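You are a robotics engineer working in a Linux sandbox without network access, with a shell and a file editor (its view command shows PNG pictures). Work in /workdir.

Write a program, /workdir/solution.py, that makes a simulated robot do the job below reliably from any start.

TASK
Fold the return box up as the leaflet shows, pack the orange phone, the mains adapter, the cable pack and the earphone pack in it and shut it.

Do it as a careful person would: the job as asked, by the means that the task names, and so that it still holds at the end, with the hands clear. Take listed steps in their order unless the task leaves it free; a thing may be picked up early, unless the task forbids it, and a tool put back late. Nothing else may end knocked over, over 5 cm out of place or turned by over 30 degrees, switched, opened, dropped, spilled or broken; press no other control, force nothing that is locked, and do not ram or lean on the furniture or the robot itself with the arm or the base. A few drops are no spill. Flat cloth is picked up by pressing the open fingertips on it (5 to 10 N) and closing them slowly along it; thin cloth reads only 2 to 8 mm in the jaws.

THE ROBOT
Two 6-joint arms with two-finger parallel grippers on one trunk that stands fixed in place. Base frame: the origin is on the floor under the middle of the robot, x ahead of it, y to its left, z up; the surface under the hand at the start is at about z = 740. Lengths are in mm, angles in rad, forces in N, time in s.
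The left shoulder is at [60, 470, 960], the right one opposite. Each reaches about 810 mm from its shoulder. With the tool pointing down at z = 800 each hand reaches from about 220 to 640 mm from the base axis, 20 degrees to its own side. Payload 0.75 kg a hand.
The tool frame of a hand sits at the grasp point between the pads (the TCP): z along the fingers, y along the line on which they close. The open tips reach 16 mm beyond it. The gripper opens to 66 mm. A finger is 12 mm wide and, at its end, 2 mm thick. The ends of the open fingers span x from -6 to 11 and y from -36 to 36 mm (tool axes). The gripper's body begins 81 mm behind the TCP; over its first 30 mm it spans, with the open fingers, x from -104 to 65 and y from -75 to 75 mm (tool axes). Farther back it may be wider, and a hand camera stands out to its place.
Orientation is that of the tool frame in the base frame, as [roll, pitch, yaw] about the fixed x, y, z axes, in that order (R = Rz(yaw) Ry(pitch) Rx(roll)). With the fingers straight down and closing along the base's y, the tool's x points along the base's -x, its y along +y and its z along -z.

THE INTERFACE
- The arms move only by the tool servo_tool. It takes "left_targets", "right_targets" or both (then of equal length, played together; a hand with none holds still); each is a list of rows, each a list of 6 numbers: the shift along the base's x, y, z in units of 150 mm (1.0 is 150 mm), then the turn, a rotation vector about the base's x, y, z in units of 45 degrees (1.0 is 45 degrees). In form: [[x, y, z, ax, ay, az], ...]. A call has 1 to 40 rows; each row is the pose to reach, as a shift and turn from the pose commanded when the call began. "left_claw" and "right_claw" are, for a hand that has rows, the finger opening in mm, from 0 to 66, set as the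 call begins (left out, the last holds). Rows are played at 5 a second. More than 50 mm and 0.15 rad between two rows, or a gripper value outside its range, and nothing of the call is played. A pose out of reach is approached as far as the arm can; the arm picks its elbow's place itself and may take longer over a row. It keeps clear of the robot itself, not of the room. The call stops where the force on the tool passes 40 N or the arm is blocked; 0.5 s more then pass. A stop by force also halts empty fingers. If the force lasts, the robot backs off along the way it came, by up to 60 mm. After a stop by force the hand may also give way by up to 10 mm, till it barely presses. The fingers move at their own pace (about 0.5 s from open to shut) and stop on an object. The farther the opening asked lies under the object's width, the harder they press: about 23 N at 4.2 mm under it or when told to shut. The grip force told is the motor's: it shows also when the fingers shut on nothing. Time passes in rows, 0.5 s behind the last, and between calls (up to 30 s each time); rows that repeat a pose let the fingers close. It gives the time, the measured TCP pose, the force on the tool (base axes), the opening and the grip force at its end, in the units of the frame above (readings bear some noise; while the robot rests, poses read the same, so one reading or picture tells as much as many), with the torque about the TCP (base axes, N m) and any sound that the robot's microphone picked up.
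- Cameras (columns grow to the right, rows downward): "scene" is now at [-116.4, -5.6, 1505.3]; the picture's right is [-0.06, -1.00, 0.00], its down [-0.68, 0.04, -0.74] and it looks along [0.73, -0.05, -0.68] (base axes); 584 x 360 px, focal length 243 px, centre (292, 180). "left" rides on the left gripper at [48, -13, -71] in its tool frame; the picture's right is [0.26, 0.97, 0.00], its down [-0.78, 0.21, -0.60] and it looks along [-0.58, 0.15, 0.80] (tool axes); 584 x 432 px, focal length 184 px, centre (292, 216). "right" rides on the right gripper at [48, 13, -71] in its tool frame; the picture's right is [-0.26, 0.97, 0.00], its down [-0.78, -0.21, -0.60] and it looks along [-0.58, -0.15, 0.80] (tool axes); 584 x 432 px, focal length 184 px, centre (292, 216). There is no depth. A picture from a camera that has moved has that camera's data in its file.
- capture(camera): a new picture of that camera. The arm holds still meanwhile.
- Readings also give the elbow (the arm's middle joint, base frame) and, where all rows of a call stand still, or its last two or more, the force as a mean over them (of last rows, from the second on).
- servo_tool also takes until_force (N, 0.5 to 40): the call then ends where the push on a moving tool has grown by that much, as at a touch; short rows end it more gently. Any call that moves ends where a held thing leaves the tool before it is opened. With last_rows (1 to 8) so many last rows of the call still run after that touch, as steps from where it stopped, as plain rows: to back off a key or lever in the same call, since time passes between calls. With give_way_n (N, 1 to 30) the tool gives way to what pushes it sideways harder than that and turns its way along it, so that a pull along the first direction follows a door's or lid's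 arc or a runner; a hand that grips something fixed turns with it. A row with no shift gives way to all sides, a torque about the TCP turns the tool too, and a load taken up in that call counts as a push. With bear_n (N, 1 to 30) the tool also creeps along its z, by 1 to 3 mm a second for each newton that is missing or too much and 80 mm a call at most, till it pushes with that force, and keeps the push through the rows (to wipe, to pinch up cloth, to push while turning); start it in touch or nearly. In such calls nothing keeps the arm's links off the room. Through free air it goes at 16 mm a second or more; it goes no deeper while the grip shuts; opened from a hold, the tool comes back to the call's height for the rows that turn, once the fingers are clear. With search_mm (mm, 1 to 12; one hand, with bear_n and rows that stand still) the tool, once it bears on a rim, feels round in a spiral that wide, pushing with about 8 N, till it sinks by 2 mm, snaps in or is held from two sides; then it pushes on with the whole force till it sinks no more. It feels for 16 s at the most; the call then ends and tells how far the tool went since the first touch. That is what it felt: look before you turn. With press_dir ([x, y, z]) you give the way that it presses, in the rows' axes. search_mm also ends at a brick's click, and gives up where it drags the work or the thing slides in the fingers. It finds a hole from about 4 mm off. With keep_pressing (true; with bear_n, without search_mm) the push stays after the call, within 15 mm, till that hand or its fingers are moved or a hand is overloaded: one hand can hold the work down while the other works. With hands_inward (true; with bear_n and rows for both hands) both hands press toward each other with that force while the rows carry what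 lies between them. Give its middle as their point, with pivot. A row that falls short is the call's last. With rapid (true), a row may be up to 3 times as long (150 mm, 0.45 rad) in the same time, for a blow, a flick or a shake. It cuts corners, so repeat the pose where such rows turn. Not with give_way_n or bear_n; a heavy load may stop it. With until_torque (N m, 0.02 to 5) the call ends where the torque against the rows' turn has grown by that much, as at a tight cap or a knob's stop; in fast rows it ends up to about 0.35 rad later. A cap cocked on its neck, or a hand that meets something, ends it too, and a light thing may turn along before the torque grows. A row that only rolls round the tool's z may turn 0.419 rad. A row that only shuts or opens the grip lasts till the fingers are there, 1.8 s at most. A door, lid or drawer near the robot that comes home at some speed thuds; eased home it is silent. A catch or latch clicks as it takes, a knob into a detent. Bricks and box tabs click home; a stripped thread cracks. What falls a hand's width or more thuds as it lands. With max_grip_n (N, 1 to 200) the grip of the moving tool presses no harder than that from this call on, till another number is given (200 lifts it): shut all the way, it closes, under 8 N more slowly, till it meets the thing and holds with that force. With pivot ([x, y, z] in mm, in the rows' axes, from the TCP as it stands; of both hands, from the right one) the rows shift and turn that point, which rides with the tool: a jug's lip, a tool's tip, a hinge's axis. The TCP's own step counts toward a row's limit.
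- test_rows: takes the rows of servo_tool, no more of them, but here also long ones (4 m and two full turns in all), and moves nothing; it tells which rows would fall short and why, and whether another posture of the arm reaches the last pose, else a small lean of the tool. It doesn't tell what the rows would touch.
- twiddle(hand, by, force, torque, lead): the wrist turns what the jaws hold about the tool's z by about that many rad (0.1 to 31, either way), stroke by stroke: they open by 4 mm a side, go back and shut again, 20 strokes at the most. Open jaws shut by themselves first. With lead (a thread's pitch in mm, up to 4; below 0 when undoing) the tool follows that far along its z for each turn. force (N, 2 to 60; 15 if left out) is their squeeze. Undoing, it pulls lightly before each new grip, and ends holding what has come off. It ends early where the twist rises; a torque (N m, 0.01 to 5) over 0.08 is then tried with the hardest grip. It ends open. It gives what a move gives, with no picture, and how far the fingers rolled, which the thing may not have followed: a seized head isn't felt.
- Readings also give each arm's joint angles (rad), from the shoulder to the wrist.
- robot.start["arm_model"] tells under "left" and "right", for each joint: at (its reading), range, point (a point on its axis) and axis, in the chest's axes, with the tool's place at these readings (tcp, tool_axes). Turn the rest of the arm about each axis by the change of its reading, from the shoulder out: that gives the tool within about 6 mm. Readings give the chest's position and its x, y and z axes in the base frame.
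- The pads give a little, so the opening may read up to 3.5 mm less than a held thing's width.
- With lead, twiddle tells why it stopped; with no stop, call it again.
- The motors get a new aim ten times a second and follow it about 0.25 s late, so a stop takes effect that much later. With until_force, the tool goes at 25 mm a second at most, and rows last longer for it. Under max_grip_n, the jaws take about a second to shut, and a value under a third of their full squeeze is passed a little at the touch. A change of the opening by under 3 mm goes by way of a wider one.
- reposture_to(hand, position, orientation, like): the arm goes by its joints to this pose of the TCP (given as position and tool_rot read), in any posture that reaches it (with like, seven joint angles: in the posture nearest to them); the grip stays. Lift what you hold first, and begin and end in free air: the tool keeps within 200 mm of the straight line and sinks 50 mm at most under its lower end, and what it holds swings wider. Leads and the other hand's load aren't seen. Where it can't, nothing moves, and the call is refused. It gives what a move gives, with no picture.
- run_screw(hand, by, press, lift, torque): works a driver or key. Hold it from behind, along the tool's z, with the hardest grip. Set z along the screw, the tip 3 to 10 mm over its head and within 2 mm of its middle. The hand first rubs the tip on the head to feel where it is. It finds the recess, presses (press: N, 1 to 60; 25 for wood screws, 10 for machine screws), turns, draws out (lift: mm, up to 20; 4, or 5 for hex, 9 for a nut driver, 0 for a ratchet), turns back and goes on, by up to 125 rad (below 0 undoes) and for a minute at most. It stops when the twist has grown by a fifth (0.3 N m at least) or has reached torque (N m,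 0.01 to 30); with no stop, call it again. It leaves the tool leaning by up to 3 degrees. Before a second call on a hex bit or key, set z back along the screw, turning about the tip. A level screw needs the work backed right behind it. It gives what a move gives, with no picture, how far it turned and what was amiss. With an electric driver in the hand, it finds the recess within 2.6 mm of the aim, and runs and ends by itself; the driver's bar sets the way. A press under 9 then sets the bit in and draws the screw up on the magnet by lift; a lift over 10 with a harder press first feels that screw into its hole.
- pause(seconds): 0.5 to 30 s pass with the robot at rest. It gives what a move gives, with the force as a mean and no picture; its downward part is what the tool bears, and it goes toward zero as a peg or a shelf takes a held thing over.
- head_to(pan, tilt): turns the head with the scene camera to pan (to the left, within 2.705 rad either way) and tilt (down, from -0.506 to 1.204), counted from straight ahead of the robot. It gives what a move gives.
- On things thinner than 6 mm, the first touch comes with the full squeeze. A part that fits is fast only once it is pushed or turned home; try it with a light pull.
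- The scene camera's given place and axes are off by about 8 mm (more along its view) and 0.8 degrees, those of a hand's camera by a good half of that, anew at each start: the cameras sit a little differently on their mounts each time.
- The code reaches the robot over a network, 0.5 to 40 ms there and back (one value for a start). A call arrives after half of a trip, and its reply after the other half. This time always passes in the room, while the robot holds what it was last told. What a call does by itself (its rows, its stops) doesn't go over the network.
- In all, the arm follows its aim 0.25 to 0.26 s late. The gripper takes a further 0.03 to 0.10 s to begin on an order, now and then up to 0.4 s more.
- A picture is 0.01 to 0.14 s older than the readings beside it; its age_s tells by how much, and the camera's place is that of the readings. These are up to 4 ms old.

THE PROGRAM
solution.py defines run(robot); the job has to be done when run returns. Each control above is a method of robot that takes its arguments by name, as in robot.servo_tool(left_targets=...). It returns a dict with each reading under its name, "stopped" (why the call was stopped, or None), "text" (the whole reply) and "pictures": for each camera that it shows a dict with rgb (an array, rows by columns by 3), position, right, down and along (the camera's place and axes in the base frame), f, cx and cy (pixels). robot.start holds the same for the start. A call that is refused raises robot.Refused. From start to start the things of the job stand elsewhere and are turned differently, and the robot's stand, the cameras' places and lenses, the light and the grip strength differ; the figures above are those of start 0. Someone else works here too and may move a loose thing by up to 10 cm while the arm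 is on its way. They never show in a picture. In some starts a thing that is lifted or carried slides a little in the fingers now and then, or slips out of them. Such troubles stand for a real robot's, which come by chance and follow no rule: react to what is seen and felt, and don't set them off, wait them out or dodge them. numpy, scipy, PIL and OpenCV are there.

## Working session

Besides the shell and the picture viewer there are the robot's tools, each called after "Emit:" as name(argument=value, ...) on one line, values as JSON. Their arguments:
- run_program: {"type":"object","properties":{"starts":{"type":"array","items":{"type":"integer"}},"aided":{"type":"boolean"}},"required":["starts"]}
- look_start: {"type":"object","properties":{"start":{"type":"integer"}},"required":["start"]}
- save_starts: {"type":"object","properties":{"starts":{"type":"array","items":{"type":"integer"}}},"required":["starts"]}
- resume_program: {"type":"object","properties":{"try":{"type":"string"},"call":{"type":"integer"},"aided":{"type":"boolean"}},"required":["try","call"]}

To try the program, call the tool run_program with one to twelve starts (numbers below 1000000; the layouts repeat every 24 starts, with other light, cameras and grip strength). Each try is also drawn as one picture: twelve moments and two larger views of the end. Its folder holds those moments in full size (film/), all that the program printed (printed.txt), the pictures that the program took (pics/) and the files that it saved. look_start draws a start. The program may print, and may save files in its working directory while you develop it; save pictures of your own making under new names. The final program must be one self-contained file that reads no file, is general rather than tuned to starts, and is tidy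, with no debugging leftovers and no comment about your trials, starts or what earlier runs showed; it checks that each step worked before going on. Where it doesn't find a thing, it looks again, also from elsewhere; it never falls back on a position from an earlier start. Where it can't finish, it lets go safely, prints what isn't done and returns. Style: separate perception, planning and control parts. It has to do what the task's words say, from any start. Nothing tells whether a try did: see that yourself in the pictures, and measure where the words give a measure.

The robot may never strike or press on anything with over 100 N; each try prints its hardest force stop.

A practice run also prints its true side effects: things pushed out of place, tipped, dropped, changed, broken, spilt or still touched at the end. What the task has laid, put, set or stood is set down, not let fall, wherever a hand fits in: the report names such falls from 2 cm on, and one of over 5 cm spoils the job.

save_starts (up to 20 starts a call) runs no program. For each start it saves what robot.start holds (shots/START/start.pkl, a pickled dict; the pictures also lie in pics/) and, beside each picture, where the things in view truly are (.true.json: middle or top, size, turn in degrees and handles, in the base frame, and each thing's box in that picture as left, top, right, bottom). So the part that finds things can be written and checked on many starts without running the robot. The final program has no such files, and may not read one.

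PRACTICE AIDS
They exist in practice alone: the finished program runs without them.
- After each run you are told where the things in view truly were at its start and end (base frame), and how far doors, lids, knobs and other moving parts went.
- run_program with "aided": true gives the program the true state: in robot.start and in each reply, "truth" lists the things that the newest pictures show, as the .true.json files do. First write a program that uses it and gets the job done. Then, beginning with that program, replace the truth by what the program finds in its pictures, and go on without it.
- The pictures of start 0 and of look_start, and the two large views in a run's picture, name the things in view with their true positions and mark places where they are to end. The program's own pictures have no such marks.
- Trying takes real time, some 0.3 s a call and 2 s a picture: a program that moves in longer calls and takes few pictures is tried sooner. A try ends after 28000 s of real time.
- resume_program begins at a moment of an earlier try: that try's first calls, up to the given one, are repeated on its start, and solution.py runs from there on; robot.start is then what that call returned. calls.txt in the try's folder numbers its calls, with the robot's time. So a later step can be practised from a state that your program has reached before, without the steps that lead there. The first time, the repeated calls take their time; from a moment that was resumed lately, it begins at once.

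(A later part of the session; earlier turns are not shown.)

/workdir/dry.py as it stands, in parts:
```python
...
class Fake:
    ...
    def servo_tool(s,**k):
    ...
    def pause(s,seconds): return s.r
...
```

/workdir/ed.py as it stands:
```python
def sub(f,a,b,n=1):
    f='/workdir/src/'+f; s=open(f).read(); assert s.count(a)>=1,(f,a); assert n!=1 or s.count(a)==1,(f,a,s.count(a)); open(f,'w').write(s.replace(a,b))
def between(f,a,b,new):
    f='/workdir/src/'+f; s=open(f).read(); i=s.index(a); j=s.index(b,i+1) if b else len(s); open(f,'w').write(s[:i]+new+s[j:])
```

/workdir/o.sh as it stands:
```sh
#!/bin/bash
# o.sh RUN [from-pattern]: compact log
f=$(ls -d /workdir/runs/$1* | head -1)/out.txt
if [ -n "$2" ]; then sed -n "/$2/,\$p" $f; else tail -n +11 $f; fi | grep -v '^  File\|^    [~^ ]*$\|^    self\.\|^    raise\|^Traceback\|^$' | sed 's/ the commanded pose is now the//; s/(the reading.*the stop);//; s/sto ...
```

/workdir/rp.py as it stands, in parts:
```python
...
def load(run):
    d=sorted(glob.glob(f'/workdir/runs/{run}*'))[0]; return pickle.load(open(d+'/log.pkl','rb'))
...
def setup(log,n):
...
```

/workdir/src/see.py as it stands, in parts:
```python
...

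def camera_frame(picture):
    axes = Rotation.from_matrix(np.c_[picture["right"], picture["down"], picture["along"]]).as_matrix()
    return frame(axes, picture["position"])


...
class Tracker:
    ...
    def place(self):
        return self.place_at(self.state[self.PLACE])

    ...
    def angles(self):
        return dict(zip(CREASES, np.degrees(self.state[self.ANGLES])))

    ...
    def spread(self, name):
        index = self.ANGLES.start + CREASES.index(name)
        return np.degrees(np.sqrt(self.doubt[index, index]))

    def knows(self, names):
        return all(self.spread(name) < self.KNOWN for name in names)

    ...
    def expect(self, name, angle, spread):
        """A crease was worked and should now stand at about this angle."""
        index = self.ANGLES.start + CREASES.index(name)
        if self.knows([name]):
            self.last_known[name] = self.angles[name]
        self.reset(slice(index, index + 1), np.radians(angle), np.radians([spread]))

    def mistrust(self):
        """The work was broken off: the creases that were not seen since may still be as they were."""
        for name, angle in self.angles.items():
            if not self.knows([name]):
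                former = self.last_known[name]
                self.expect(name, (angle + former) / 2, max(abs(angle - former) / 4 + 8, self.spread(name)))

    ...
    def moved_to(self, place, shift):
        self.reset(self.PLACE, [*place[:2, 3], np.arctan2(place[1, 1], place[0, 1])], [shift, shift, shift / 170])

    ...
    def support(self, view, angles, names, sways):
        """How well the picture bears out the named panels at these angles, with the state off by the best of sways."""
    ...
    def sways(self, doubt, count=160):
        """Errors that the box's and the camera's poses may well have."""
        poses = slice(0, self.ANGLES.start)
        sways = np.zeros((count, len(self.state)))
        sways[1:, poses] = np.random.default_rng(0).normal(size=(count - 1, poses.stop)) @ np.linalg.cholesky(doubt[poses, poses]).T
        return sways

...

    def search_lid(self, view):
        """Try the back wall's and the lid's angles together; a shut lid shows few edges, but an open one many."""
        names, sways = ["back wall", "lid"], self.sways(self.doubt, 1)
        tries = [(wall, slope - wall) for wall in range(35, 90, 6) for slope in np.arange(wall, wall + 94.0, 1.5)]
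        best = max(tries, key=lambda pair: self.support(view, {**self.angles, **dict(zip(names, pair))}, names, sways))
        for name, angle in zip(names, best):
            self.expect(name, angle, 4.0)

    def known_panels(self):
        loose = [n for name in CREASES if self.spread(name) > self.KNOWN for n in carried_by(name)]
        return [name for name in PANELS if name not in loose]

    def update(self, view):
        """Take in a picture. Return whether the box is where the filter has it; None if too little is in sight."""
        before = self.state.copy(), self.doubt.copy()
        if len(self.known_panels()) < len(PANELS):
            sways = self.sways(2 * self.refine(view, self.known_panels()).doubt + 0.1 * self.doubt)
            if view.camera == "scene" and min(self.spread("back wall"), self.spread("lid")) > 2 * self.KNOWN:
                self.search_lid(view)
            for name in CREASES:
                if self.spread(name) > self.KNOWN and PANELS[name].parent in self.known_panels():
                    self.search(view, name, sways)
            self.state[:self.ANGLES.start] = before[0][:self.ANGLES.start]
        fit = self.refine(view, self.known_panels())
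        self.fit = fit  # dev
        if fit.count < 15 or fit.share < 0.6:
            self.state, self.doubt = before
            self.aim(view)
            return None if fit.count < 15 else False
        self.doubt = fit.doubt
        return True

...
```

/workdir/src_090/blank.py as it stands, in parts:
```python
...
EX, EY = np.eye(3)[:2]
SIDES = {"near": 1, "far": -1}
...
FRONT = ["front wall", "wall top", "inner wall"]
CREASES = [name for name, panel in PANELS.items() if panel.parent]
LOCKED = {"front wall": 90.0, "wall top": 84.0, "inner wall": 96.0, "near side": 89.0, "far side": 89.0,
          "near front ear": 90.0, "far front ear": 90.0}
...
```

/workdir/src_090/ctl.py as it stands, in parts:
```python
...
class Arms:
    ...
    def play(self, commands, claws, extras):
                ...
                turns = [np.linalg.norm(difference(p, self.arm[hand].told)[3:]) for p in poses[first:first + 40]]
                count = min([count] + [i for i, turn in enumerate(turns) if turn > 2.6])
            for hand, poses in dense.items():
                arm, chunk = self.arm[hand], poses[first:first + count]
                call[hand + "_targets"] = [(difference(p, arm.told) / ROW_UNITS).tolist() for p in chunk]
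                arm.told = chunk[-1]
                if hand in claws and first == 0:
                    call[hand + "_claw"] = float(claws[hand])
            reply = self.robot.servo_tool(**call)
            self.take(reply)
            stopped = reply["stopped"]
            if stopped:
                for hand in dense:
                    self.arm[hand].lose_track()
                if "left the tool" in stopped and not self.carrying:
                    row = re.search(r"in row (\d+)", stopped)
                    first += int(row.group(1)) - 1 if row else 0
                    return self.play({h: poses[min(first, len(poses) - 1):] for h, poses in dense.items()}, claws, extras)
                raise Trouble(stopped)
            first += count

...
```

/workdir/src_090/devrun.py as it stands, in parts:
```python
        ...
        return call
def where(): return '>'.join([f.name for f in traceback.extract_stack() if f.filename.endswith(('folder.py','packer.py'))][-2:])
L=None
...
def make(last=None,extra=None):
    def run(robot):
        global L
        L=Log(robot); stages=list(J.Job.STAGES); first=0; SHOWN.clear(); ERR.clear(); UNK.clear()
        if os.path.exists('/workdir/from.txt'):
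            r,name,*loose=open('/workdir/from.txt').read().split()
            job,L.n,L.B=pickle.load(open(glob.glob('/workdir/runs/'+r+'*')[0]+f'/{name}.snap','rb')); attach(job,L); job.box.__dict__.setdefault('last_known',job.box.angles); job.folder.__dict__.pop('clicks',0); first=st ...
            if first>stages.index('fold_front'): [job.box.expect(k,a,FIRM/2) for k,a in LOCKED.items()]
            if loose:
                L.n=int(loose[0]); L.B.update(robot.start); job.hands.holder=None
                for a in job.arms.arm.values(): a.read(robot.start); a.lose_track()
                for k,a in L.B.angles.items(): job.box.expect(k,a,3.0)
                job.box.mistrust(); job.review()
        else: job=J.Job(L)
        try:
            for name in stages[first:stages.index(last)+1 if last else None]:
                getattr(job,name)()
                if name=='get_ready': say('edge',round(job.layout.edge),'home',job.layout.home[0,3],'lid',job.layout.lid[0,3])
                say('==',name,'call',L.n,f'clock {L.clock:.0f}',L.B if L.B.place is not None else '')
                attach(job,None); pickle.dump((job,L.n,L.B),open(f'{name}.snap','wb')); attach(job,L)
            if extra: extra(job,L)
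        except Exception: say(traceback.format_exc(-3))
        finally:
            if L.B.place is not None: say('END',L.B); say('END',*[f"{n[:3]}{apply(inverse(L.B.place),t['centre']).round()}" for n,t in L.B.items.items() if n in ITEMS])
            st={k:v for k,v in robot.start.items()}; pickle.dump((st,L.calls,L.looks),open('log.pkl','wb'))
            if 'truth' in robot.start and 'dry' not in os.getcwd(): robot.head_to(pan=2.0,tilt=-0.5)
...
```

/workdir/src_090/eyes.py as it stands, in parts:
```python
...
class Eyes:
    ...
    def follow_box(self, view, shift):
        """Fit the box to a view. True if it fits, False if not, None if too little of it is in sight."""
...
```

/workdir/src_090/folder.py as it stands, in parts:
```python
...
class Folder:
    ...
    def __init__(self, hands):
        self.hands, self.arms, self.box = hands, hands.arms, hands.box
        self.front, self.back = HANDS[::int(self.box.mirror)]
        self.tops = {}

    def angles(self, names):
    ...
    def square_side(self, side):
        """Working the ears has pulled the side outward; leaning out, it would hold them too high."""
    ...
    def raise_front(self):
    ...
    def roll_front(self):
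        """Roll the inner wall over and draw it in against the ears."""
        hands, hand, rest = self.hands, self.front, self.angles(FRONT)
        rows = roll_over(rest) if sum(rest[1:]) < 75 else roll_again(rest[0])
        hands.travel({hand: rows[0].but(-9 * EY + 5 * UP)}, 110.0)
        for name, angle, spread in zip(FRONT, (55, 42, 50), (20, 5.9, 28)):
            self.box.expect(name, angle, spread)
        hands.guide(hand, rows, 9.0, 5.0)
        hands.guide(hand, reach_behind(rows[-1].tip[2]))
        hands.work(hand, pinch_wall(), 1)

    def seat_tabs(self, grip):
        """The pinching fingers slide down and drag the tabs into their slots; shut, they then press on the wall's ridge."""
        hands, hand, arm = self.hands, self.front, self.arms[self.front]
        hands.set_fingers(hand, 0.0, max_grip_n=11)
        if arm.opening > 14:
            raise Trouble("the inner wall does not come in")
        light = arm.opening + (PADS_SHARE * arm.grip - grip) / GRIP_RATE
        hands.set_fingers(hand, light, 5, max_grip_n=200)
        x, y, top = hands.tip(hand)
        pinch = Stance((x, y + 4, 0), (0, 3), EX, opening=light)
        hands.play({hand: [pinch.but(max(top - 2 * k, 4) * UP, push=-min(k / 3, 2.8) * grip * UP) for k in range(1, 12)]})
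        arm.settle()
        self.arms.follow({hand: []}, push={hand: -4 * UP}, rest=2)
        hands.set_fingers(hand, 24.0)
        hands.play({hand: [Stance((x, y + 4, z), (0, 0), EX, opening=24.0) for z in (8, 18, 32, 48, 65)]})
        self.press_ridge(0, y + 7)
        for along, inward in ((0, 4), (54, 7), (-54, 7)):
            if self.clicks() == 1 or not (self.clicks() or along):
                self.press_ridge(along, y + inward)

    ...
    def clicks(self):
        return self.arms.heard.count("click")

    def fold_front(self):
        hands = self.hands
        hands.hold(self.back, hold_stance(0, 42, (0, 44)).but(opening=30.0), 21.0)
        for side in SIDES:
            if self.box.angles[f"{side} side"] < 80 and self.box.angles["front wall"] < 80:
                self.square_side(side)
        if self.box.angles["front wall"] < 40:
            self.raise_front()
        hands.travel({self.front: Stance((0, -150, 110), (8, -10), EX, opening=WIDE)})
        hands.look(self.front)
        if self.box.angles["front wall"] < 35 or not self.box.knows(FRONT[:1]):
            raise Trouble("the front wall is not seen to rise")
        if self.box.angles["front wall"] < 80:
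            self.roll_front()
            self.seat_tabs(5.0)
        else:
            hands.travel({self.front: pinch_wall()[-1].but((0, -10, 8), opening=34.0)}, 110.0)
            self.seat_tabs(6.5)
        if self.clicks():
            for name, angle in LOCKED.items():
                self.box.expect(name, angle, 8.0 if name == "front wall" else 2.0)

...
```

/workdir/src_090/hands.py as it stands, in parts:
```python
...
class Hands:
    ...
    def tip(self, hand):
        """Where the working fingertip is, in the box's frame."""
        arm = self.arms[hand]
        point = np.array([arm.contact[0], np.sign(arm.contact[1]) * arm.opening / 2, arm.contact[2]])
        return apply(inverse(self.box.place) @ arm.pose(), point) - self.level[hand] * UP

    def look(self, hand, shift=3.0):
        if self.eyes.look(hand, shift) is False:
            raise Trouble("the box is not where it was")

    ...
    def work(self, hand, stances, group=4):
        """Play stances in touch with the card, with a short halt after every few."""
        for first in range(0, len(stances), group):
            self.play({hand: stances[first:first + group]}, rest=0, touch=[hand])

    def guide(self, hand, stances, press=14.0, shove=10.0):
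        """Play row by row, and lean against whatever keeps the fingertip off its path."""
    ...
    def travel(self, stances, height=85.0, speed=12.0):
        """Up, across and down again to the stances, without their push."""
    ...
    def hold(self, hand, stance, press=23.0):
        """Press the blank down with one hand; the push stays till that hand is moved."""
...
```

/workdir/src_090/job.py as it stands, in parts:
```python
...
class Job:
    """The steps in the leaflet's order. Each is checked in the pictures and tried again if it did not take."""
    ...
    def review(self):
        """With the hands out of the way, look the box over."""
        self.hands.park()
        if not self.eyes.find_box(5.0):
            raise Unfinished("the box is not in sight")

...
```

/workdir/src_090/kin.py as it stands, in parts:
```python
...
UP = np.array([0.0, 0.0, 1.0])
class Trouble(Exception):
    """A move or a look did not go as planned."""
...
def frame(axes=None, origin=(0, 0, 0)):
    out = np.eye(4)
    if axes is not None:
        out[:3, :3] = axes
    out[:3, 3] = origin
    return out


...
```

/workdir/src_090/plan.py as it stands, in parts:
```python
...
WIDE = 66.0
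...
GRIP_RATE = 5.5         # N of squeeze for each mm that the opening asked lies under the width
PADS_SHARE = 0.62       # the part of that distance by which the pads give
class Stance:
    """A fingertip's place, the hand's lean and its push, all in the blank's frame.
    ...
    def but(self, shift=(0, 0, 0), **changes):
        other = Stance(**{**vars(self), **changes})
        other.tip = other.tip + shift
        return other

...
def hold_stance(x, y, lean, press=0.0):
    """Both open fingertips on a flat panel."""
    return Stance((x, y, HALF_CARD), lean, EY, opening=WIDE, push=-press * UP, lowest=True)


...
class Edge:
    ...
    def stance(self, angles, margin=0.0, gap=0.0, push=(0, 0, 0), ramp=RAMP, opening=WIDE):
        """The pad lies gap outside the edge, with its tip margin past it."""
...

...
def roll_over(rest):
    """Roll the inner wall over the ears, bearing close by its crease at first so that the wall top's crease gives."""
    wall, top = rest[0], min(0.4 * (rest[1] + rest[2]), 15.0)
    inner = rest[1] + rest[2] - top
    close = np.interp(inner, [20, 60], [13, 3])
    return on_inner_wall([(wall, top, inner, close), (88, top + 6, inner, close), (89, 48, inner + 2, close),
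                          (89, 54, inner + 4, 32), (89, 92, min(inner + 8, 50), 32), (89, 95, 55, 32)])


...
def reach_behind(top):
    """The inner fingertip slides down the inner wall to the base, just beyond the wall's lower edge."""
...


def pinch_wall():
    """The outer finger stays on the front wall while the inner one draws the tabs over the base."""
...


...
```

```bash
cd /workdir && cat > tfs.py <<'E'
"""front search test"""
from rp import *
import time
cases=[('090_start152',[362,401,422,477,491,499,514,522]),('090_start153',[371,414,431,466,479,513,525,538]),('090_start155',[289,339,354,372,387,401,415]),('090_start157',[393,394,395])]
if len(sys.argv)>1: cases=[(a.split('@')[0],list(map(int,a.split('@')[1].split(',')))) for a in sys.argv[1:]]
ims=[]
for run,ns in cases:
    log=load(run)
    for n in ns:
        if not any(l['n']==n for l in log[2]): continue
        e,v,lk=setup(log,n); b=e.box; T=lk['true']
        tr=[c for c in log[1] if c[0]<=n][-1][4]
        for k in CREASES:
            if k not in FRONT: b.expect(k,tr[k],3. if tr[k]>3 else .3)
        first=log[2][min(10,len(log[2])-1)]; off=first['after'][36:38]-first['true'].place[:2,3]
        b.moved_to(frame(T.place[:3,:3],T.place[:3,3]+[*off,0]),3.)
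        for k,a,s in zip(FRONT,(55,42,50),(20,15,28)): b.expect(k,a,s)
        t=time.time(); r=e.follow_box(v,3.)
        print(run[-3:],n,lk['camera'][0],r,round(b.fit.share,2),'true',[round(tr[k]) for k in FRONT],'est',[round(b.angles[k]) for k in FRONT],[round(b.spread(k)) for k in FRONT],b.note if hasattr(b,'note') else '',round(time.time()-t,1))
E
python - <<'E'
from ed import *
between('see.py','    def search_lid(self, view):','    def known_panels','''    def search_run(self, view, names, tries, sways):
        """Try the angles of a run of panels together: the edges of one are easily taken for another's."""
        scores = [self.support(view, {**self.angles, **dict(zip(names, angles))}, names, sways) for angles in tries]
        best = np.argmax(scores)
        self.note = (np.round(tries[best]), round(scores[best],1), round(max(s for s, t in zip(scores, tries) if abs(t[0]-tries[best][0])>20 or abs(sum(t)-sum(tries[best]))>40),1))  # dev
        for name, angle in zip(names, tries[best]):
            self.expect(name, angle, 4.0)

''')
sub('see.py','''                self.search_lid(view)
''','''                self.search_run(view, ["back wall", "lid"], LID_SHAPES, sways[:1])
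            if min(self.spread(name) for name in FRONT) > self.KNOWN:
                self.search_run(view, FRONT, FRONT_SHAPES, sways[:40])
''')
sub('see.py','''

def camera_frame''','''LID_SHAPES = [(wall, lid) for wall in range(35, 90, 6) for lid in np.arange(0, 94, 1.5)]
FRONT_SHAPES = ([(wall, top, top / 6) for wall in range(14, 78, 3) for top in range(8, 66, 4)]
                + [(wall, 52, inner) for wall in range(29, 78, 3) for inner in range(16, 80, 4)]
                + [(90, 72, 107), (90, 84, 96), (89, 80, 88), (89, 88, 76), (89, 96, 62)])


def camera_frame''')
E
python tfs.py
```

```text
152 362 l True 0.98 true [50, 17, 5] est [44, 28, 5] [1, 3, 3] (array([44., 28.,  5.]), 56.9, 35.4) 5.9
152 401 s True 0.97 true [72, 33, 5] est [58, 66, 15] [1, 3, 3] (array([59., 64., 11.]), 52.4, 30.7) 7.1
152 422 l True 1.0 true [47, 27, 3] est [47, 30, 1] [1, 2, 3] (array([47., 32.,  5.]), 49.6, 29.6) 5.1
152 477 s True 0.98 true [51, 30, -1] est [42, 29, 4] [2, 3, 3] (array([41., 28.,  5.]), 62.4, 35.6) 7.1
152 491 l True 0.88 true [42, 30, -1] est [30, 44, 8] [1, 3, 3] (array([29., 44.,  7.]), 63.2, 31.9) 5.7
152 499 s True 0.98 true [42, 30, -1] est [41, 31, 3] [2, 3, 3] (array([38., 32.,  5.]), 62.4, 32.3) 7.5
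152 514 l True 0.93 true [42, 30, -1] est [28, 45, 9] [1, 3, 3] (array([29., 44.,  7.]), 60.3, 30.0) 5.4
152 522 s True 0.97 true [41, 30, -1] est [41, 29, 4] [2, 3, 3] (array([38., 28.,  5.]), 63.3, 34.4) 6.6
153 371 r True 1.0 true [50, 16, 6] est [49, 22, 1] [1, 3, 3] (array([50., 24.,  4.]), 50.7, 27.3) 5.4
153 414 s True 0.97 true [59, 37, 6] est [57, 49, 24] [1, 3, 3] (array([53, 52, 24]), 55.9, 33.0) 7.8
153 431 r True 0.98 true [46, 30, 3] est [47, 28, 5] [1, 2, 3] (array([47., 28.,  5.]), 61.4, 25.2) 5.4
153 466 s True 0.98 true [35, 57, 6] est [27, 64, 12] [2, 3, 3] (array([32., 64., 11.]), 61.0, 46.7) 7.6
153 479 r True 0.92 true [34, 56, 6] est [32, 50, 17] [2, 3, 3] (array([35, 52, 16]), 32.5, 26.5) 4.7
153 513 s True 0.97 true [36, 57, 6] est [29, 64, 10] [2, 3, 3] (array([32., 64., 11.]), 62.5, 47.0) 7.0
153 525 r True 0.77 true [35, 56, 6] est [37, 48, 15] [2, 3, 3] (array([38, 52, 16]), 20.2, 16.3) 4.0
153 538 s True 0.95 true [23, 56, 5] est [19, 51, 12] [2, 3, 3] (array([26., 48.,  8.]), 30.6, 6.6) 8.0
155 289 l True 0.99 true [43, 33, 7] est [43, 35, 5] [1, 2, 2] (array([44., 36.,  6.]), 66.0, 26.7) 5.8
155 339 s True 0.9 true [90, 70, 109] est [90, 94, 60] [1, 3, 3] (array([89, 96, 62]), 58.7, -18.3) 9.8
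155 354 l True 0.96 true [90, 70, 109] est [90, 71, 107] [1, 4, 4] (array([ 90,  72, 107]), 30.0, 16.4) 6.5
155 372 s True 0.95 true [51, 55, 63] est [50, 56, 5] [1, 3, 3] (array([50., 64., 11.]), 56.2, 50.2) 7.2
155 387 l True 1.0 true [51, 54, 63] est [51, 34, 7] [2, 3, 4] (array([50., 40.,  7.]), 39.6, 36.2) 7.3
155 401 s True 0.99 true [50, 55, 63] est [50, 56, 56] [1, 3, 3] (array([47, 52, 52]), 54.7, 37.2) 7.9
155 415 l True 0.98 true [50, 55, 63] est [50, 32, 7] [2, 3, 3] (array([50., 36.,  6.]), 41.3, 36.2) 5.8
157 395 s True 0.89 true [90, 81, 98] est [90, 94, 59] [1, 3, 3] (array([89, 96, 62]), 53.0, -13.0) 8.5
```

```bash
cd /workdir && python - <<'E'
from ed import *
sub('plan.py','''    """Roll the inner wall over the ears, bearing close by its crease at first so that the wall top's crease gives."""
''','''    """Roll the inner wall over the ears.

    Bearing far from the creases spares the front wall; but if the wall top's crease is not the more bent of the two,
    it only gives when the finger bears close by.
    """
''')
sub('plan.py','close = np.interp(inner, [20, 60], [13, 3])','close = np.interp(rest[1] - rest[2], [-30, -5, 6], [3, 13, 26])')
sub('folder.py','(55, 42, 50), (20, 5.9, 28)','(55, 42, 50), (20, 15, 28)')
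sub('folder.py','''        light = arm.opening + (PADS_SHARE * arm.grip - grip) / GRIP_RATE
''','''        light = max(arm.opening + (PADS_SHARE * arm.grip - grip) / GRIP_RATE, 0.0)
''')
sub('folder.py','''        hands.guide(hand, rows, 9.0, 5.0)
        hands.guide(hand, reach_behind(rows[-1].tip[2]))
        hands.work(hand, pinch_wall(), 1)
''','''        hands.guide(hand, rows, 9.0, 5.0)

    def draw_tabs(self):
        """The inner finger reaches down behind the inner wall and draws it in against the ears."""
        hands, hand = self.hands, self.front
        if hands.tip(hand)[2] > 42:
            raise Trouble("the inner wall does not go down")
        hands.guide(hand, reach_behind(hands.stance[hand].tip[2]))
        hands.work(hand, pinch_wall(), 1)
''')
sub('folder.py','"""Roll the inner wall over and draw it in against the ears."""\n        hands, hand, rest','hands, hand, rest')
between('folder.py','    def fold_front(self):','        if self.clicks():\n            for name, angle in LOCKED','''    def see_front(self):
        """After a failed try the front may stand in many ways; they are best told apart from its end."""
        self.hands.travel({self.front: Stance((105, -105, 115), (14, -4), EX, opening=WIDE)}, 115.0)
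        self.doubt_front()
        self.hands.look(self.front)

    def doubt_front(self):
        for name, angle, spread in zip(FRONT, (55, 42, 50), (20, 15, 28)):
            self.box.expect(name, angle, spread)

    def fold_front(self):
        hands, hand = self.hands, self.front
        hands.hold(self.back, hold_stance(0, 42, (0, 44)).but(opening=30.0), 21.0)
        if self.box.angles["front wall"] < 80:
            for side in SIDES:
                if self.box.angles[f"{side} side"] < 81:
                    self.square_side(side)
        if self.rolled:
            self.see_front()
        if self.box.angles["front wall"] < 35:
            self.raise_front()
            hands.travel({hand: Stance((0, -150, 110), (8, -10), EX, opening=WIDE)})
            hands.look(hand)
        if self.box.angles["front wall"] < 35 or not self.box.knows(FRONT[:1]):
            raise Trouble("the front wall is not seen to rise")
        if self.box.angles["front wall"] < 80:
            self.roll_front()
        else:
            hands.travel({hand: reach_behind(50.0)[0].but(10 * UP)}, 110.0)
        self.draw_tabs()
        self.seat_tabs(5.0)
''')
sub('folder.py','''        for name, angle, spread in zip(FRONT, (55, 42, 50), (20, 15, 28)):
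            self.box.expect(name, angle, spread)
        hands.guide(hand, rows, 9.0, 5.0)''','''        self.rolled = True
        self.doubt_front()
        hands.guide(hand, rows, 9.0, 5.0)''')
sub('folder.py','        self.tops = {}\n','        self.tops, self.rolled = {}, False\n')
sub('ctl.py','''            reply = self.robot.servo_tool(**call)
''','''            try:
                reply = self.robot.servo_tool(**call)
            except self.robot.Refused as refusal:
                reply = {**self.robot.pause(seconds=0.5), "stopped": f"refused: {refusal}"}
''')
sub('devrun.py',"job.folder.__dict__.pop('clicks',0);","job.folder.__dict__.setdefault('rolled',bool(loose)); job.box.greys={k:(g if isinstance(g,tuple) else (g,0.)) for k,g in job.box.greys.items()};")
E
cat solution.py; grep -n "== fold_ears" runs/090*/out.txt | cut -c1-70; python dry.py 3 2>&1 | tail -5
```

```text
import sys; sys.path.insert(0,'/workdir/src')
import devrun
run=devrun.make()
runs/090_start148/out.txt:44:== fold_ears call 240 clock 366 [431 -7 1
runs/090_start149/out.txt:50:== fold_ears call 250 clock 393 [434 -4 1
runs/090_start150/out.txt:50:== fold_ears call 252 clock 383 [413 4 17
runs/090_start151/out.txt:58:== fold_ears call 304 clock 457 [414 -7 1
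runs/090_start152/out.txt:63:== fold_ears call 303 clock 455 [427 -7 1
runs/090_start153/out.txt:61:== fold_ears call 321 clock 469 [425 5 35
runs/090_start154/out.txt:70:== fold_ears call 478 clock 692 [432 4 17
runs/090_start155/out.txt:44:== fold_ears call 236 clock 367 [423 -10 
runs/090_start156/out.txt:47:== fold_ears call 250 clock 378 [425 5 17
runs/090_start157/out.txt:54:== fold_ears call 289 clock 442 [428 -11 
runs/090_start166/out.txt:70:== fold_ears call 366 clock 546 [416 -5 1
     gap crease_flap>fold_edge>lift_edge>prise>go 14.25
     gap crease_flap>fold_edge>play 15.48
     gap raise_back>work>play 23.55
     gap raise_back>play 23.55
     gap shut>tuck_flap>go 0.98
```

```bash
cd /workdir && python - <<'E'
from ed import *
sub('folder.py','''        if hands.tip(hand)[2] > 42:
            raise Trouble("the inner wall does not go down")
        hands.guide(hand, reach_behind(hands.stance[hand].tip[2]))
''','''        hands.guide(hand, reach_behind(hands.stance[hand].tip[2]))
        if hands.tip(hand)[2] > 30:
            raise Trouble("the inner wall does not go down")
''')
E
echo 'import sys; sys.path.insert(0,"/workdir/src")
import devrun
run=devrun.make("fold_front")' > solution.py; echo "090_start153 fold_ears" > from.txt
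```

```text
(no output)
```

Emit:
resume_program(try="090_start153", call=321, aided=true)

```text
start 153: the program ran to its end; ended at 602 s after 108 calls; force stops 0; side effects: none; picture: runs/091_start153/film.png
truly, at the start (base frame, mm): return box middle [463.0, -105.0, 741.0], turned 2.0 degrees; orange phone middle [497.0, 301.0, 748.0], turned 38.0 degrees; return box inside top [463.0, -103.0, 743.0], turned 2.0 degrees; mains adapter middle [315.0, 342.0, 751.0], turned 132.0 degrees; cable pack middle [650.0, -376.0, 750.0], turned 33.0 degrees; earphone pack middle [321.0, -376.0, 749.0], turned -45.0 degrees; return box left front ear middle [343.0, -209.0, 741.0], turned to -0.0 degrees (shut 90.0, open 0.0); return box left side middle [340.0, -109.0, 741.0], turned to 0.0 degrees (shut 90.0, open 0.0); return box left lid wing middle [343.0, 87.0, 741.0], turned to 0.0 degrees (shut 90.0, open 0.0); return box front wall middle [467.0, -203.0, 741.0], turned to -0.0 degrees (shut 90.0, open 0.0); return box wall top middle [468.0, -231.0, 741.0], turned to -0.0 degrees (shut 90.0, open 0.0); return box left back ear middle [336.0, -11.0, 741.0], turned to 0.0 degrees (shut 90.0, open 0.0); return box inner wall middle [469.0, -258.0, 741.0], turned to -0.0 degrees (shut 90.0, open 0.0); return box lid middle [456.0, 88.0, 741.0], turned to 0.0 degrees (shut 90.0, open 0.0); return box back wall middle [460.0, -6.0, 741.0], turned to -0.0 degrees (shut 90.0, open 0.0); return box lid flap middle [453.0, 177.0, 741.0], turned to 0.0 degrees (shut 90.0, open 0.0)
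truly, at the end (base frame, mm): return box middle [431.0, 3.0, 741.0], turned 0.0 degrees; orange phone middle [569.0, 360.0, 748.0], turned 38.0 degrees; return box inside top [431.0, 5.0, 743.0], turned 0.0 degrees; mains adapter middle [307.0, 356.0, 751.0], turned 133.0 degrees; cable pack middle [650.0, -376.0, 750.0], turned 33.0 degrees; earphone pack middle [321.0, -376.0, 749.0], turned -45.0 degrees; white plug middle [310.0, 463.0, 744.0], turned 0.0 degrees; blue plug middle [400.0, 478.0, 744.0], turned 0.0 degrees; return box lid flap middle [430.0, 285.0, 742.0], turned to 0.2 degrees (shut 90.0, open 0.0); return box left lid wing middle [317.0, 198.0, 742.0], turned to 0.1 degrees (shut 90.0, open 0.0); return box lid middle [430.0, 196.0, 742.0], turned to -0.0 degrees (shut 90.0, open 0.0); black plug middle [355.0, 675.0, 745.0], turned 0.0 degrees; return box right lid wing middle [543.0, 199.0, 742.0], turned to 0.2 degrees (shut 90.0, open 0.0); return box left back ear middle [359.0, 74.0, 767.0], turned to 88.7 degrees (shut 90.0, open 0.0); return box back wall middle [431.0, 102.0, 742.0], turned to 0.0 degrees (shut 90.0, open 0.0); return box left front ear middle [361.0, -68.0, 767.0], turned to 89.6 degrees (shut 90.0, open 0.0)
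truly, parts that move: return box left front ear turns from 90 (shut) to 0 (open) degrees: -0 at the start, -26.7 to 147.6 on the way, 89.6 at the end; return box left side turns from 90 (shut) to 0 (open) degrees: 0 at the start, 0 to 145.9 on the way, 88.8 at the end; return box left lid wing turns from 90 (shut) to 0 (open) degrees: 0 at the start, 0 to 0.2 on the way, 0.1 at the end; return box front wall turns from 90 (shut) to 0 (open) degrees: -0 at the start, -0.1 to 92.4 on the way, 89.5 at the end; return box wall top turns from 90 (shut) to 0 (open) degrees: -0 at the start, -0 to 97.5 on the way, 82.3 at the end; return box left back ear turns from 90 (shut) to 0 (open) degrees: 0 at the start, -26.6 to 154 on the way, 88.7 at the end; return box inner wall turns from 90 (shut) to 0 (open) degrees: -0 at the start, -0 to 105.5 on the way, 96.8 at the end; return box lid turns from 90 (shut) to 0 (open) degrees: 0 at the start, -0.2 to 0.1 on the way, -0 at the end
```

```bash
cd /workdir && ./o.sh 091 "lock the" ; python tr.py 091 50 95 right FW WT IW NS FS NFE FFE | cut -c1-110; echo "090_start153 fold_ears 414" > from.txt
```

```text
- lock the front wall @321
  334r 28/1.00 e8,3,-0.2 NS84:84 NFE84:84 NBE89:87 FS84:87 FFE87:86 FBE91:91 see_edge
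  351r 27/1.00 e8,2,0.3 FW10:9 WT22:22 IW3:6~3 see_edge
  372r 80/0.97 e8,3,0.4 FW50:50 FFE88:90 fold_front
  !405 STOP row 1 (right hand): the held thing left the tool; fold_front>draw_tabs
  !406 STOP row 1 (right hand): the held thing left the tool; fold_front>draw_tabs
  !408 STOP row 1 (right hand): the held thing left the tool; fold_front>draw_tabs
  !411 STOP row 1 (right hand): the held thing left the tool; fold_front>draw_tabs
  !413 STOP row 1 (right hand): the held thing left the tool; fold_front>draw_tabs
  !418 heard click, click fold_front>seat_tabs
  428s 331/0.88 e6,3,0.3 FW90?:88 WT82?:86 IW97?:98 NS89?:86 NFE90:89 NBE89:82 FS89?:92 FBE91?:86 
== fold_front call 428 clock 599 [431 3 0.2] FW90? WT82? IW97? NS89? NFE90 NBE89 FS89? FFE90? FBE91?
END [431 3 0.2] FW90? WT82? IW97? NS89? NFE90 NBE89 FS89? FFE90? FBE91?
END ora[-139.  356.    6.] mai[123. 353.  10.] cab[-218. -380.    8.] ear[ 111. -379.    8.]
```

Emit:
resume_program(try="090_start153", call=414, aided=true)

```text
start 153: the program ran to its end; ended at 905 s after 214 calls; force stops 1, the hardest at 46 N; side effects: none; picture: runs/092_start153/film.png
truly, at the start (base frame, mm): return box middle [463.0, -105.0, 741.0], turned 2.0 degrees; orange phone middle [497.0, 301.0, 748.0], turned 38.0 degrees; return box inside top [463.0, -103.0, 743.0], turned 2.0 degrees; mains adapter middle [315.0, 342.0, 751.0], turned 132.0 degrees; cable pack middle [650.0, -376.0, 750.0], turned 33.0 degrees; earphone pack middle [321.0, -376.0, 749.0], turned -45.0 degrees; return box left front ear middle [343.0, -209.0, 741.0], turned to -0.0 degrees (shut 90.0, open 0.0); return box left side middle [340.0, -109.0, 741.0], turned to 0.0 degrees (shut 90.0, open 0.0);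 return box left lid wing middle [343.0, 87.0, 741.0], turned to 0.0 degrees (shut 90.0, open 0.0); return box front wall middle [467.0, -203.0, 741.0], turned to -0.0 degrees (shut 90.0, open 0.0); return box wall top middle [468.0, -231.0, 741.0], turned to -0.0 degrees (shut 90.0, open 0.0); return box left back ear middle [336.0, -11.0, 741.0], turned to 0.0 degrees (shut 90.0, open 0.0); return box inner wall middle [469.0, -258.0, 741.0], turned to -0.0 degrees (shut 90.0, open 0.0); return box lid middle [456.0, 88.0, 741.0], turned to 0.0 degrees (shut 90.0, open 0.0); return box back wall middle [460.0, -6.0, 741.0], turned to -0.0 degrees (shut 90.0, open 0.0); return box lid flap middle [453.0, 177.0, 741.0], turned to 0.0 degrees (shut 90.0, open 0.0)
truly, at the end (base frame, mm): return box middle [437.0, 71.0, 742.0], turned -1.0 degrees; orange phone middle [569.0, 360.0, 748.0], turned 38.0 degrees; return box inside top [437.0, 73.0, 743.0], turned -1.0 degrees; mains adapter middle [306.0, 356.0, 751.0], turned 134.0 degrees; cable pack middle [650.0, -376.0, 750.0], turned 33.0 degrees; earphone pack middle [321.0, -376.0, 749.0], turned -45.0 degrees; white plug middle [310.0, 463.0, 744.0], turned 0.0 degrees; blue plug middle [400.0, 478.0, 744.0], turned 0.0 degrees; return box lid flap middle [441.0, 352.0, 742.0], turned to 0.1 degrees (shut 90.0, open 0.0); return box left lid wing middle [327.0, 268.0, 742.0], turned to 0.1 degrees (shut 90.0, open 0.0); return box lid middle [440.0, 263.0, 742.0], turned to 0.0 degrees (shut 90.0, open 0.0); black plug middle [355.0, 675.0, 745.0], turned 0.0 degrees; return box left back ear middle [364.0, 144.0, 769.0], turned to 88.4 degrees (shut 90.0, open 0.0); return box back wall middle [438.0, 170.0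, 742.0], turned to -0.1 degrees (shut 90.0, open 0.0); return box right back ear middle [515.0, 140.0, 771.0], turned to 90.6 degrees (shut 90.0, open 0.0); return box left side middle [335.0, 73.0, 766.0], turned to 84.3 degrees (shut 90.0, open 0.0)
truly, parts that move: return box left front ear turns from 90 (shut) to 0 (open) degrees: -0 at the start, -0 to 148.5 on the way, 87.5 at the end; return box left side turns from 90 (shut) to 0 (open) degrees: 0 at the start, 0 to 92 on the way, 84.3 at the end; return box left lid wing turns from 90 (shut) to 0 (open) degrees: 0 at the start, 0 to 0.2 on the way, 0.1 at the end; return box front wall turns from 90 (shut) to 0 (open) degrees: -0 at the start, -0.2 to 103.3 on the way, 14.3 at the end; return box wall top turns from 90 (shut) to 0 (open) degrees: -0 at the start, -0 to 119.5 on the way, 67.4 at the end; return box left back ear turns from 90 (shut) to 0 (open) degrees: 0 at the start, 0 to 88.9 on the way, 88.4 at the end; return box inner wall turns from 90 (shut) to 0 (open) degrees: -0 at the start, -0 to 16.8 on the way, 5.4 at the end; return box lid turns from 90 (shut) to 0 (open) degrees: 0 at the start, -0.2 to 0.1 on the way, 0 at the end
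```

```bash
cd /workdir && python tr.py 091 373 404 right FW WT IW NS FS NFE FFE | cut -c1-110; ./o.sh 092 "lock the"; head -3 runs/092*/out.txt
```

```text
373 roll_front 1,-183,108 1,-118,119 w66 F -3,3,-4 50/22/3/83/84/84/88 t-120.0,88.6 b429,5
374 roll_front 0,-175,89 1,-128,111 w52 F 2,-1,2 50/22/3/83/84/84/88 t-120.0,88.6 b429,5
375 roll_front -2,-174,54 -1,-128,77 w52 F -4,2,4 50/22/3/83/84/84/88 t-120.0,88.6 b429,5
376 roll_front -1,-165,48 -1,-119,71 w52 F 10,-8,5 51/23/3/83/84/84/88 t-116.5,90.2 b429,5
377 roll_front 0,-152,53 0,-105,76 w52 F 11,-8,2 60/23/3/83/84/84/88 t-102.9,95.4 b429,5
378 roll_front 0,-146,56 0,-100,79 w52 F 10,-9,2 64/23/3/83/85/84/88 t-96.5,97.1 b429,5
379 roll_front 0,-140,58 0,-93,80 w52 F 10,-9,2 68/23/3/83/86/84/88 t-88.0,98.7 b429,5
380 roll_front -1,-130,59 -1,-83,82 w52 F 12,-9,1 75/24/3/83/87/84/88 t-76.5,99.6 b429,5
381 roll_front -2,-122,59 -1,-75,82 w52 F 11,-10,1 80/25/3/83/88/84/88 t-65.8,98.9 b429,5
382 roll_front -2,-113,58 -1,-67,81 w52 F 11,-10,3 85/26/4/83/89/84/89 t-55.6,97.1 b429,5
383 roll_front -2,-108,57 -1,-61,80 w52 F 11,-11,2 88/28/4/83/89/84/89 t-48.9,95.1 b429,5
384 roll_front -1,-105,55 -1,-58,78 w52 F 9,-10,4 89/31/6/83/91/84/91 t-44.0,92.6 b429,5
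385 roll_front -1,-101,53 -1,-54,76 w52 F 10,-10,5 91/34/7/83/94/84/93 t-38.7,89.4 b429,5
386 roll_front -2,-98,50 -1,-51,72 w52 F 10,-10,6 91/40/8/83/94/84/94 t-33.9,84.8 b429,5
387 roll_front -2,-95,46 -1,-48,69 w52 F 10,-10,7 91/46/10/83/96/84/96 t-29.1,78.8 b429,5
388 roll_front -2,-93,44 -1,-46,66 w52 F 13,-12,6 92/50/11/83/101/83/102 t-25.8,74.3 b429,5
389 roll_front -2,-91,42 -1,-45,64 w52 F 12,-15,5 92/53/11/82/106/83/108 t-23.9,71.3 b429,5
390 roll_front -2,-87,40 -1,-41,63 w52 F 10,-14,6 92/58/11/82/108/83/112 t-22.0,67.1 b429,5
391 roll_front -2,-82,37 -2,-35,60 w52 F 11,-13,7 92/63/13/83/108/83/112 t-20.3,61.3 b429,5
392 roll_front -2,-79,37 -1,-35,57 w48 F 10,-13,8 92/65/16/84/108/83/109 t-19.9,57.8 b429,5
393 roll_front -2,-76,38 -2,-35,54 w44 F 14,-16,14 92/63/24/84/108/84/109 t-19.8,53.3 b429,5
394 roll_front -3,-77,38 -2,-36,53 w44 F 12,-14,14 92/62/28/84/108/85/109 t-19.9,51.0 b429,6
395 roll_front -3,-78,39 -2,-36,52 w44 F 11,-14,16 92/62/29/85/108/85/109 t-20.0,50.0 b429,6
396 roll_front -2,-75,39 -2,-36,49 w40 F 7,-9,13 91/65/32/87/107/87/108 t-20.7,45.7 b429,5
397 roll_front 1,-81,28 2,-44,35 w37 F 8,-9,5 87/94/30/90/90/90/90 t-29.9,24.3 b429,5
398 roll_front 3,-80,25 4,-43,30 w37 F 10,-8,6 88/97/33/90/90/90/90 t-32.4,19.8 b429,6
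399 roll_front 3,-79,23 3,-46,26 w32 F 13,-10,6 88/97/40/90/90/90/90 t-36.4,15.1 b429,6
400 roll_front 2,-77,22 2,-49,23 w28 F 13,-9,6 88/98/47/90/90/90/90 t-40.7,11.1 b429,6
401 draw_tabs -0,-77,24 -0,-46,23 w31 F 16,-18,5 88/97/44/90/90/90/90 t-38.6,12.9 b429,6
402 draw_tabs -3,-77,19 -2,-45,18 w32 F 15,-17,7 88/97/48/90/90/90/90 t-40.8,11.1 b429,6
403 draw_tabs -2,-77,14 -2,-45,12 w32 F 8,-9,6 88/97/52/90/90/90/90 t-44.0,8.9 b429,6
404 draw_tabs -1,-77,7 -1,-45,5 w32 F 0,1,6 89/97/55/90/90/90/90 t-45.5,7.9 b429,6
- lock the front wall @460
  475r 71/0.96 e7,5,-0.4 NS85:85 NFE88:88 square_side
  478r 141/0.92 e7,5,-0.0 FW19:17 WT56?:51 IW4:9 see_front
  480r 66/0.98 e7,5,0.6 see_edge
  502r 100/0.98 e7,4,0.6 WT60:52~3 fold_front
  !! lock the front wall: the front wall is not seen to rise
  510s 234/0.97 e9,4,0.4 
- lock the front wall @510
  523r 145/0.91 e7,6,0.2 WT60?:56 see_front
  525r 93/0.99 e7,4,0.5 see_edge
  546r 97/0.98 e7,4,0.5 fold_front
  !! lock the front wall: the front wall is not seen to rise
  554s 234/0.96 e9,4,0.3 
- lock the front wall @554
  566r 145/0.91 e7,5,0.3 see_front
  568r 91/1.00 e7,5,0.4 see_edge
  590r 100/0.98 e7,4,0.2 fold_front
  !! lock the front wall: the front wall is not seen to rise
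  598s 231/0.97 e9,3,0.3 
- lock the front wall @598
  611r 145/0.91 e7,5,0.2 see_front
  613r 91/0.98 e7,6,0.2 see_edge
  !! lock the front wall: a finger came down on something
  627s 264/0.88 e8,4,0.1 FW14?:15 WT67?:58 
              self.folder.fold_front, 4)
    return _step(s,task,done,w,*a,**k)
job.Unfinished: could not lock the front wall
END [437 71 359.1] FW14? WT67? IW5? NS84? NFE88? NBE88 FS78? FFE87? FBE91
END ora[-128.  291.    6.] mai[135. 283.  10.] cab[-220. -444.    8.] ear[ 109. -449.    8.]
  416s 262/0.79 e9,2,0.3 NS84?:76 NFE84?:86 NBE89:88 FS84?:83 FFE87?:88 FBE91:89 
- lay the blank straight @416
  419r 58/0.12 FAIL e10,-14,-0.0 FW46:0 WT37:0~3 IW6:0~3 NFE88?:86~3 drag_blank
```

```bash
cd /workdir && python - <<'E'
from ed import *
sub('devrun.py',"""L.n=int(loose[0]); L.B.update(robot.start); job.hands.holder=None""","""L.n=int(loose[0]); c=[c for c in pickle.load(open(glob.glob('/workdir/runs/'+r+'*')[0]+'/log.pkl','rb'))[1] if c[0]<=L.n][-1]; L.B.angles=dict(c[4]); L.B.place=c[5]; L.B.update(robot.start); job.hands.holder=None; J.Job.keep_blank=lambda *a: None""")
sub('devrun.py',"job.box.mistrust(); job.review()","""job.box.moved_to(L.B.place,10.)
                if name=='fold_ears': job.folder.doubt_front()
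                job.review()""")
E
echo "090_start155 fold_ears 339" > from.txt
```

```text
(no output)
```

Emit:
resume_program(try="090_start155", call=339, aided=true)

```text
start 155: the program ran to its end; ended at 561 s after 42 calls; force stops 1, the hardest at 40 N; side effects: none; picture: runs/093_start155/film.png
truly, at the start (base frame, mm): return box middle [390.0, 17.0, 741.0], turned 173.0 degrees; orange phone middle [579.0, 305.0, 748.0], turned -56.0 degrees; return box inside top [390.0, 15.0, 743.0], turned 173.0 degrees; mains adapter middle [341.0, 317.0, 751.0], turned 19.0 degrees; cable pack middle [651.0, -335.0, 750.0], turned -58.0 degrees; earphone pack middle [342.0, -376.0, 749.0], turned 55.0 degrees; return box back wall middle [378.0, -82.0, 741.0], turned to -0.0 degrees (shut 90.0, open 0.0); return box lid middle [368.0, -174.0, 741.0], turned to -0.0 degrees (shut 90.0, open 0.0); return box right lid wing middle [255.0, -164.0, 741.0], turned to 0.0 degrees (shut 90.0, open 0.0); return box right back ear middle [256.0, -67.0, 741.0], turned to 0.0 degrees (shut 90.0, open 0.0); return box front wall middle [401.0, 115.0, 741.0], turned to -0.0 degrees (shut 90.0, open 0.0); return box right front ear middle [279.0, 130.0, 741.0], turned to -0.0 degrees (shut 90.0, open 0.0); return box wall top middle [405.0, 142.0, 741.0], turned to -0.0 degrees (shut 90.0, open 0.0); return box inner wall middle [408.0, 170.0, 741.0], turned to -0.0 degrees (shut 90.0, open 0.0); return box lid flap middle [357.0, -263.0, 741.0], turned to 0.0 degrees (shut 90.0, open 0.0); return box right side middle [267.0, 31.0, 741.0], turned to 0.0 degrees (shut 90.0, open 0.0)
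truly, at the end (base frame, mm): return box middle [428.0, -1.0, 742.0], turned 177.0 degrees; return box inside top [428.0, -3.0, 743.0], turned 177.0 degrees; mains adapter middle [341.0, 317.0, 751.0], turned 19.0 degrees; cable pack middle [651.0, -335.0, 750.0], turned -58.0 degrees; earphone pack middle [342.0, -376.0, 749.0], turned 55.0 degrees; blue plug middle [400.0, 478.0, 744.0], turned 0.0 degrees; return box lid flap middle [415.0, -282.0, 742.0], turned to 0.3 degrees (shut 90.0, open 0.0); return box right lid wing middle [306.0, -191.0, 742.0], turned to 0.1 degrees (shut 90.0, open 0.0); return box lid middle [419.0, -193.0, 742.0], turned to -0.0 degrees (shut 90.0, open 0.0); return box left lid wing middle [532.0, -201.0, 742.0], turned to 0.1 degrees (shut 90.0, open 0.0); return box right front ear middle [361.0, 73.0, 767.0], turned to 89.6 degrees (shut 90.0, open 0.0); return box wall top middle [431.0, 70.0, 791.0], turned to 82.2 degrees (shut 90.0, open 0.0); return box back wall middle [423.0, -100.0, 742.0], turned to -0.0 degrees (shut 90.0, open 0.0); return box right back ear middle [353.0, -69.0, 767.0], turned to 88.5 degrees (shut 90.0, open 0.0); return box front wall middle [431.0, 73.0, 766.0], turned to 89.5 degrees (shut 90.0, open 0.0); return box inner wall middle [431.0, 66.0, 767.0], turned to 96.9 degrees (shut 90.0, open 0.0)
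truly, parts that move: return box back wall turns from 90 (shut) to 0 (open) degrees: -0 at the start, -0.8 to 11.5 on the way, -0 at the end; return box lid turns from 90 (shut) to 0 (open) degrees: -0 at the start, -0.4 to 0.1 on the way, -0 at the end; return box right lid wing turns from 90 (shut) to 0 (open) degrees: 0 at the start, 0 to 0.1 on the way, 0.1 at the end; return box right back ear turns from 90 (shut) to 0 (open) degrees: 0 at the start, -27.3 to 153.7 on the way, 88.5 at the end; return box front wall turns from 90 (shut) to 0 (open) degrees: -0 at the start, -0.1 to 91.6 on the way, 89.5 at the end; return box right front ear turns from 90 (shut) to 0 (open) degrees: -0 at the start, -27.3 to 147.9 on the way, 89.6 at the end; return box wall top turns from 90 (shut) to 0 (open) degrees: -0 at the start, -0 to 97.4 on the way, 82.2 at the end; return box inner wall turns from 90 (shut) to 0 (open) degrees: -0 at the start, -0 to 109.7 on the way, 96.9 at the end
```

```bash
cd /workdir && cat runs/093*/out.txt | cut -c1-150; echo "090_start155 fold_ears 372" > from.txt
```

```text
  341s 334/0.89 e-7,3,0.3 FW90?:91 WT70:94~3 IW109?:60~3 NS89?:89 NFE90:87 NBE88?:85 FS88?:91 FFE90?:87 FBE90?:90 
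- lock the front wall @341
  353l 184/0.82 e-6,-1,-0.2 see_front
  !361 STOP stopped in row 1 (left hand): the held thing left the tool; the commanded pose is now the  fold_front>draw_tabs
  !365 STOP stopped in row 1 (left hand): the held thing left the tool; the commanded pose is now the  fold_front>draw_tabs
  !370 heard click, click fold_front>seat_tabs
  380s 333/0.89 e-7,2,0.0 WT82:87 IW97?:99 
== fold_front call 380 clock 558 [428 -1 177.4] FW90? WT82 IW97? NS89? NFE90 NBE88? FS89? FFE90? FBE90?
END [428 -1 177.4] FW90? WT82 IW97? NS89? NFE90 NBE88? FS89? FFE90? FBE90?
END ora[-137. -313.    6.] mai[ 101. -314.   10.] cab[-238.  323.    8.] ear[ 68. 378.   8.]
```

Emit:
resume_program(try="090_start155", call=372, aided=true)

```text
start 155: the program ran to its end; ended at 810 s after 191 calls; force stops 0; side effects: none; picture: runs/094_start155/film.png
truly, at the start (base frame, mm): return box middle [390.0, 17.0, 741.0], turned 173.0 degrees; orange phone middle [579.0, 305.0, 748.0], turned -56.0 degrees; return box inside top [390.0, 15.0, 743.0], turned 173.0 degrees; mains adapter middle [341.0, 317.0, 751.0], turned 19.0 degrees; cable pack middle [651.0, -335.0, 750.0], turned -58.0 degrees; earphone pack middle [342.0, -376.0, 749.0], turned 55.0 degrees; return box back wall middle [378.0, -82.0, 741.0], turned to -0.0 degrees (shut 90.0, open 0.0); return box lid middle [368.0, -174.0, 741.0], turned to -0.0 degrees (shut 90.0, open 0.0); return box right lid wing middle [255.0, -164.0, 741.0], turned to 0.0 degrees (shut 90.0, open 0.0); return box right back ear middle [256.0, -67.0, 741.0], turned to 0.0 degrees (shut 90.0, open 0.0); return box front wall middle [401.0, 115.0, 741.0], turned to -0.0 degrees (shut 90.0, open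 0.0); return box right front ear middle [279.0, 130.0, 741.0], turned to -0.0 degrees (shut 90.0, open 0.0); return box wall top middle [405.0, 142.0, 741.0], turned to -0.0 degrees (shut 90.0, open 0.0); return box inner wall middle [408.0, 170.0, 741.0], turned to -0.0 degrees (shut 90.0, open 0.0); return box lid flap middle [357.0, -263.0, 741.0], turned to 0.0 degrees (shut 90.0, open 0.0); return box right side middle [267.0, 31.0, 741.0], turned to 0.0 degrees (shut 90.0, open 0.0)
truly, at the end (base frame, mm): return box middle [450.0, -17.0, 742.0], turned 177.0 degrees; orange phone middle [579.0, 305.0, 748.0], turned -56.0 degrees; return box inside top [450.0, -19.0, 743.0], turned 177.0 degrees; mains adapter middle [341.0, 317.0, 751.0], turned 19.0 degrees; cable pack middle [651.0, -335.0, 750.0], turned -58.0 degrees; earphone pack middle [342.0, -376.0, 749.0], turned 55.0 degrees; blue plug middle [400.0, 478.0, 744.0], turned 0.0 degrees; return box lid flap middle [436.0, -298.0, 742.0], turned to 0.2 degrees (shut 90.0, open 0.0); return box right lid wing middle [327.0, -207.0, 742.0], turned to 0.1 degrees (shut 90.0, open 0.0); return box lid middle [440.0, -209.0, 742.0], turned to -0.0 degrees (shut 90.0, open 0.0); return box left lid wing middle [553.0, -218.0, 742.0], turned to 0.1 degrees (shut 90.0, open 0.0); return box right back ear middle [372.0, -85.0, 768.0], turned to 88.2 degrees (shut 90.0, open 0.0); return box back wall middle [445.0, -116.0, 742.0], turned to -0.0 degrees (shut 90.0, open 0.0); return box wall top middle [455.0, 86.0, 783.0], turned to 56.7 degrees (shut 90.0, open 0.0); return box inner wall middle [454.0, 63.0, 796.0], turned to 49.3 degrees (shut 90.0, open 0.0); return box right front ear middle [381.0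, 60.0, 769.0], turned to 84.6 degrees (shut 90.0, open 0.0)
truly, parts that move: return box back wall turns from 90 (shut) to 0 (open) degrees: -0 at the start, -0 to 0.4 on the way, -0 at the end; return box lid turns from 90 (shut) to 0 (open) degrees: -0 at the start, -0.4 to -0 on the way, -0 at the end; return box right lid wing turns from 90 (shut) to 0 (open) degrees: 0 at the start, 0 to 0.1 on the way, 0.1 at the end; return box right back ear turns from 90 (shut) to 0 (open) degrees: 0 at the start, 0 to 88.5 on the way, 88.2 at the end; return box front wall turns from 90 (shut) to 0 (open) degrees: -0 at the start, -0 to 90.5 on the way, 51.3 at the end; return box right front ear turns from 90 (shut) to 0 (open) degrees: -0 at the start, -0 to 113.1 on the way, 84.6 at the end; return box wall top turns from 90 (shut) to 0 (open) degrees: -0 at the start, -0 to 95.6 on the way, 56.7 at the end; return box inner wall turns from 90 (shut) to 0 (open) degrees: -0 at the start, -0 to 110 on the way, 49.3 at the end
```

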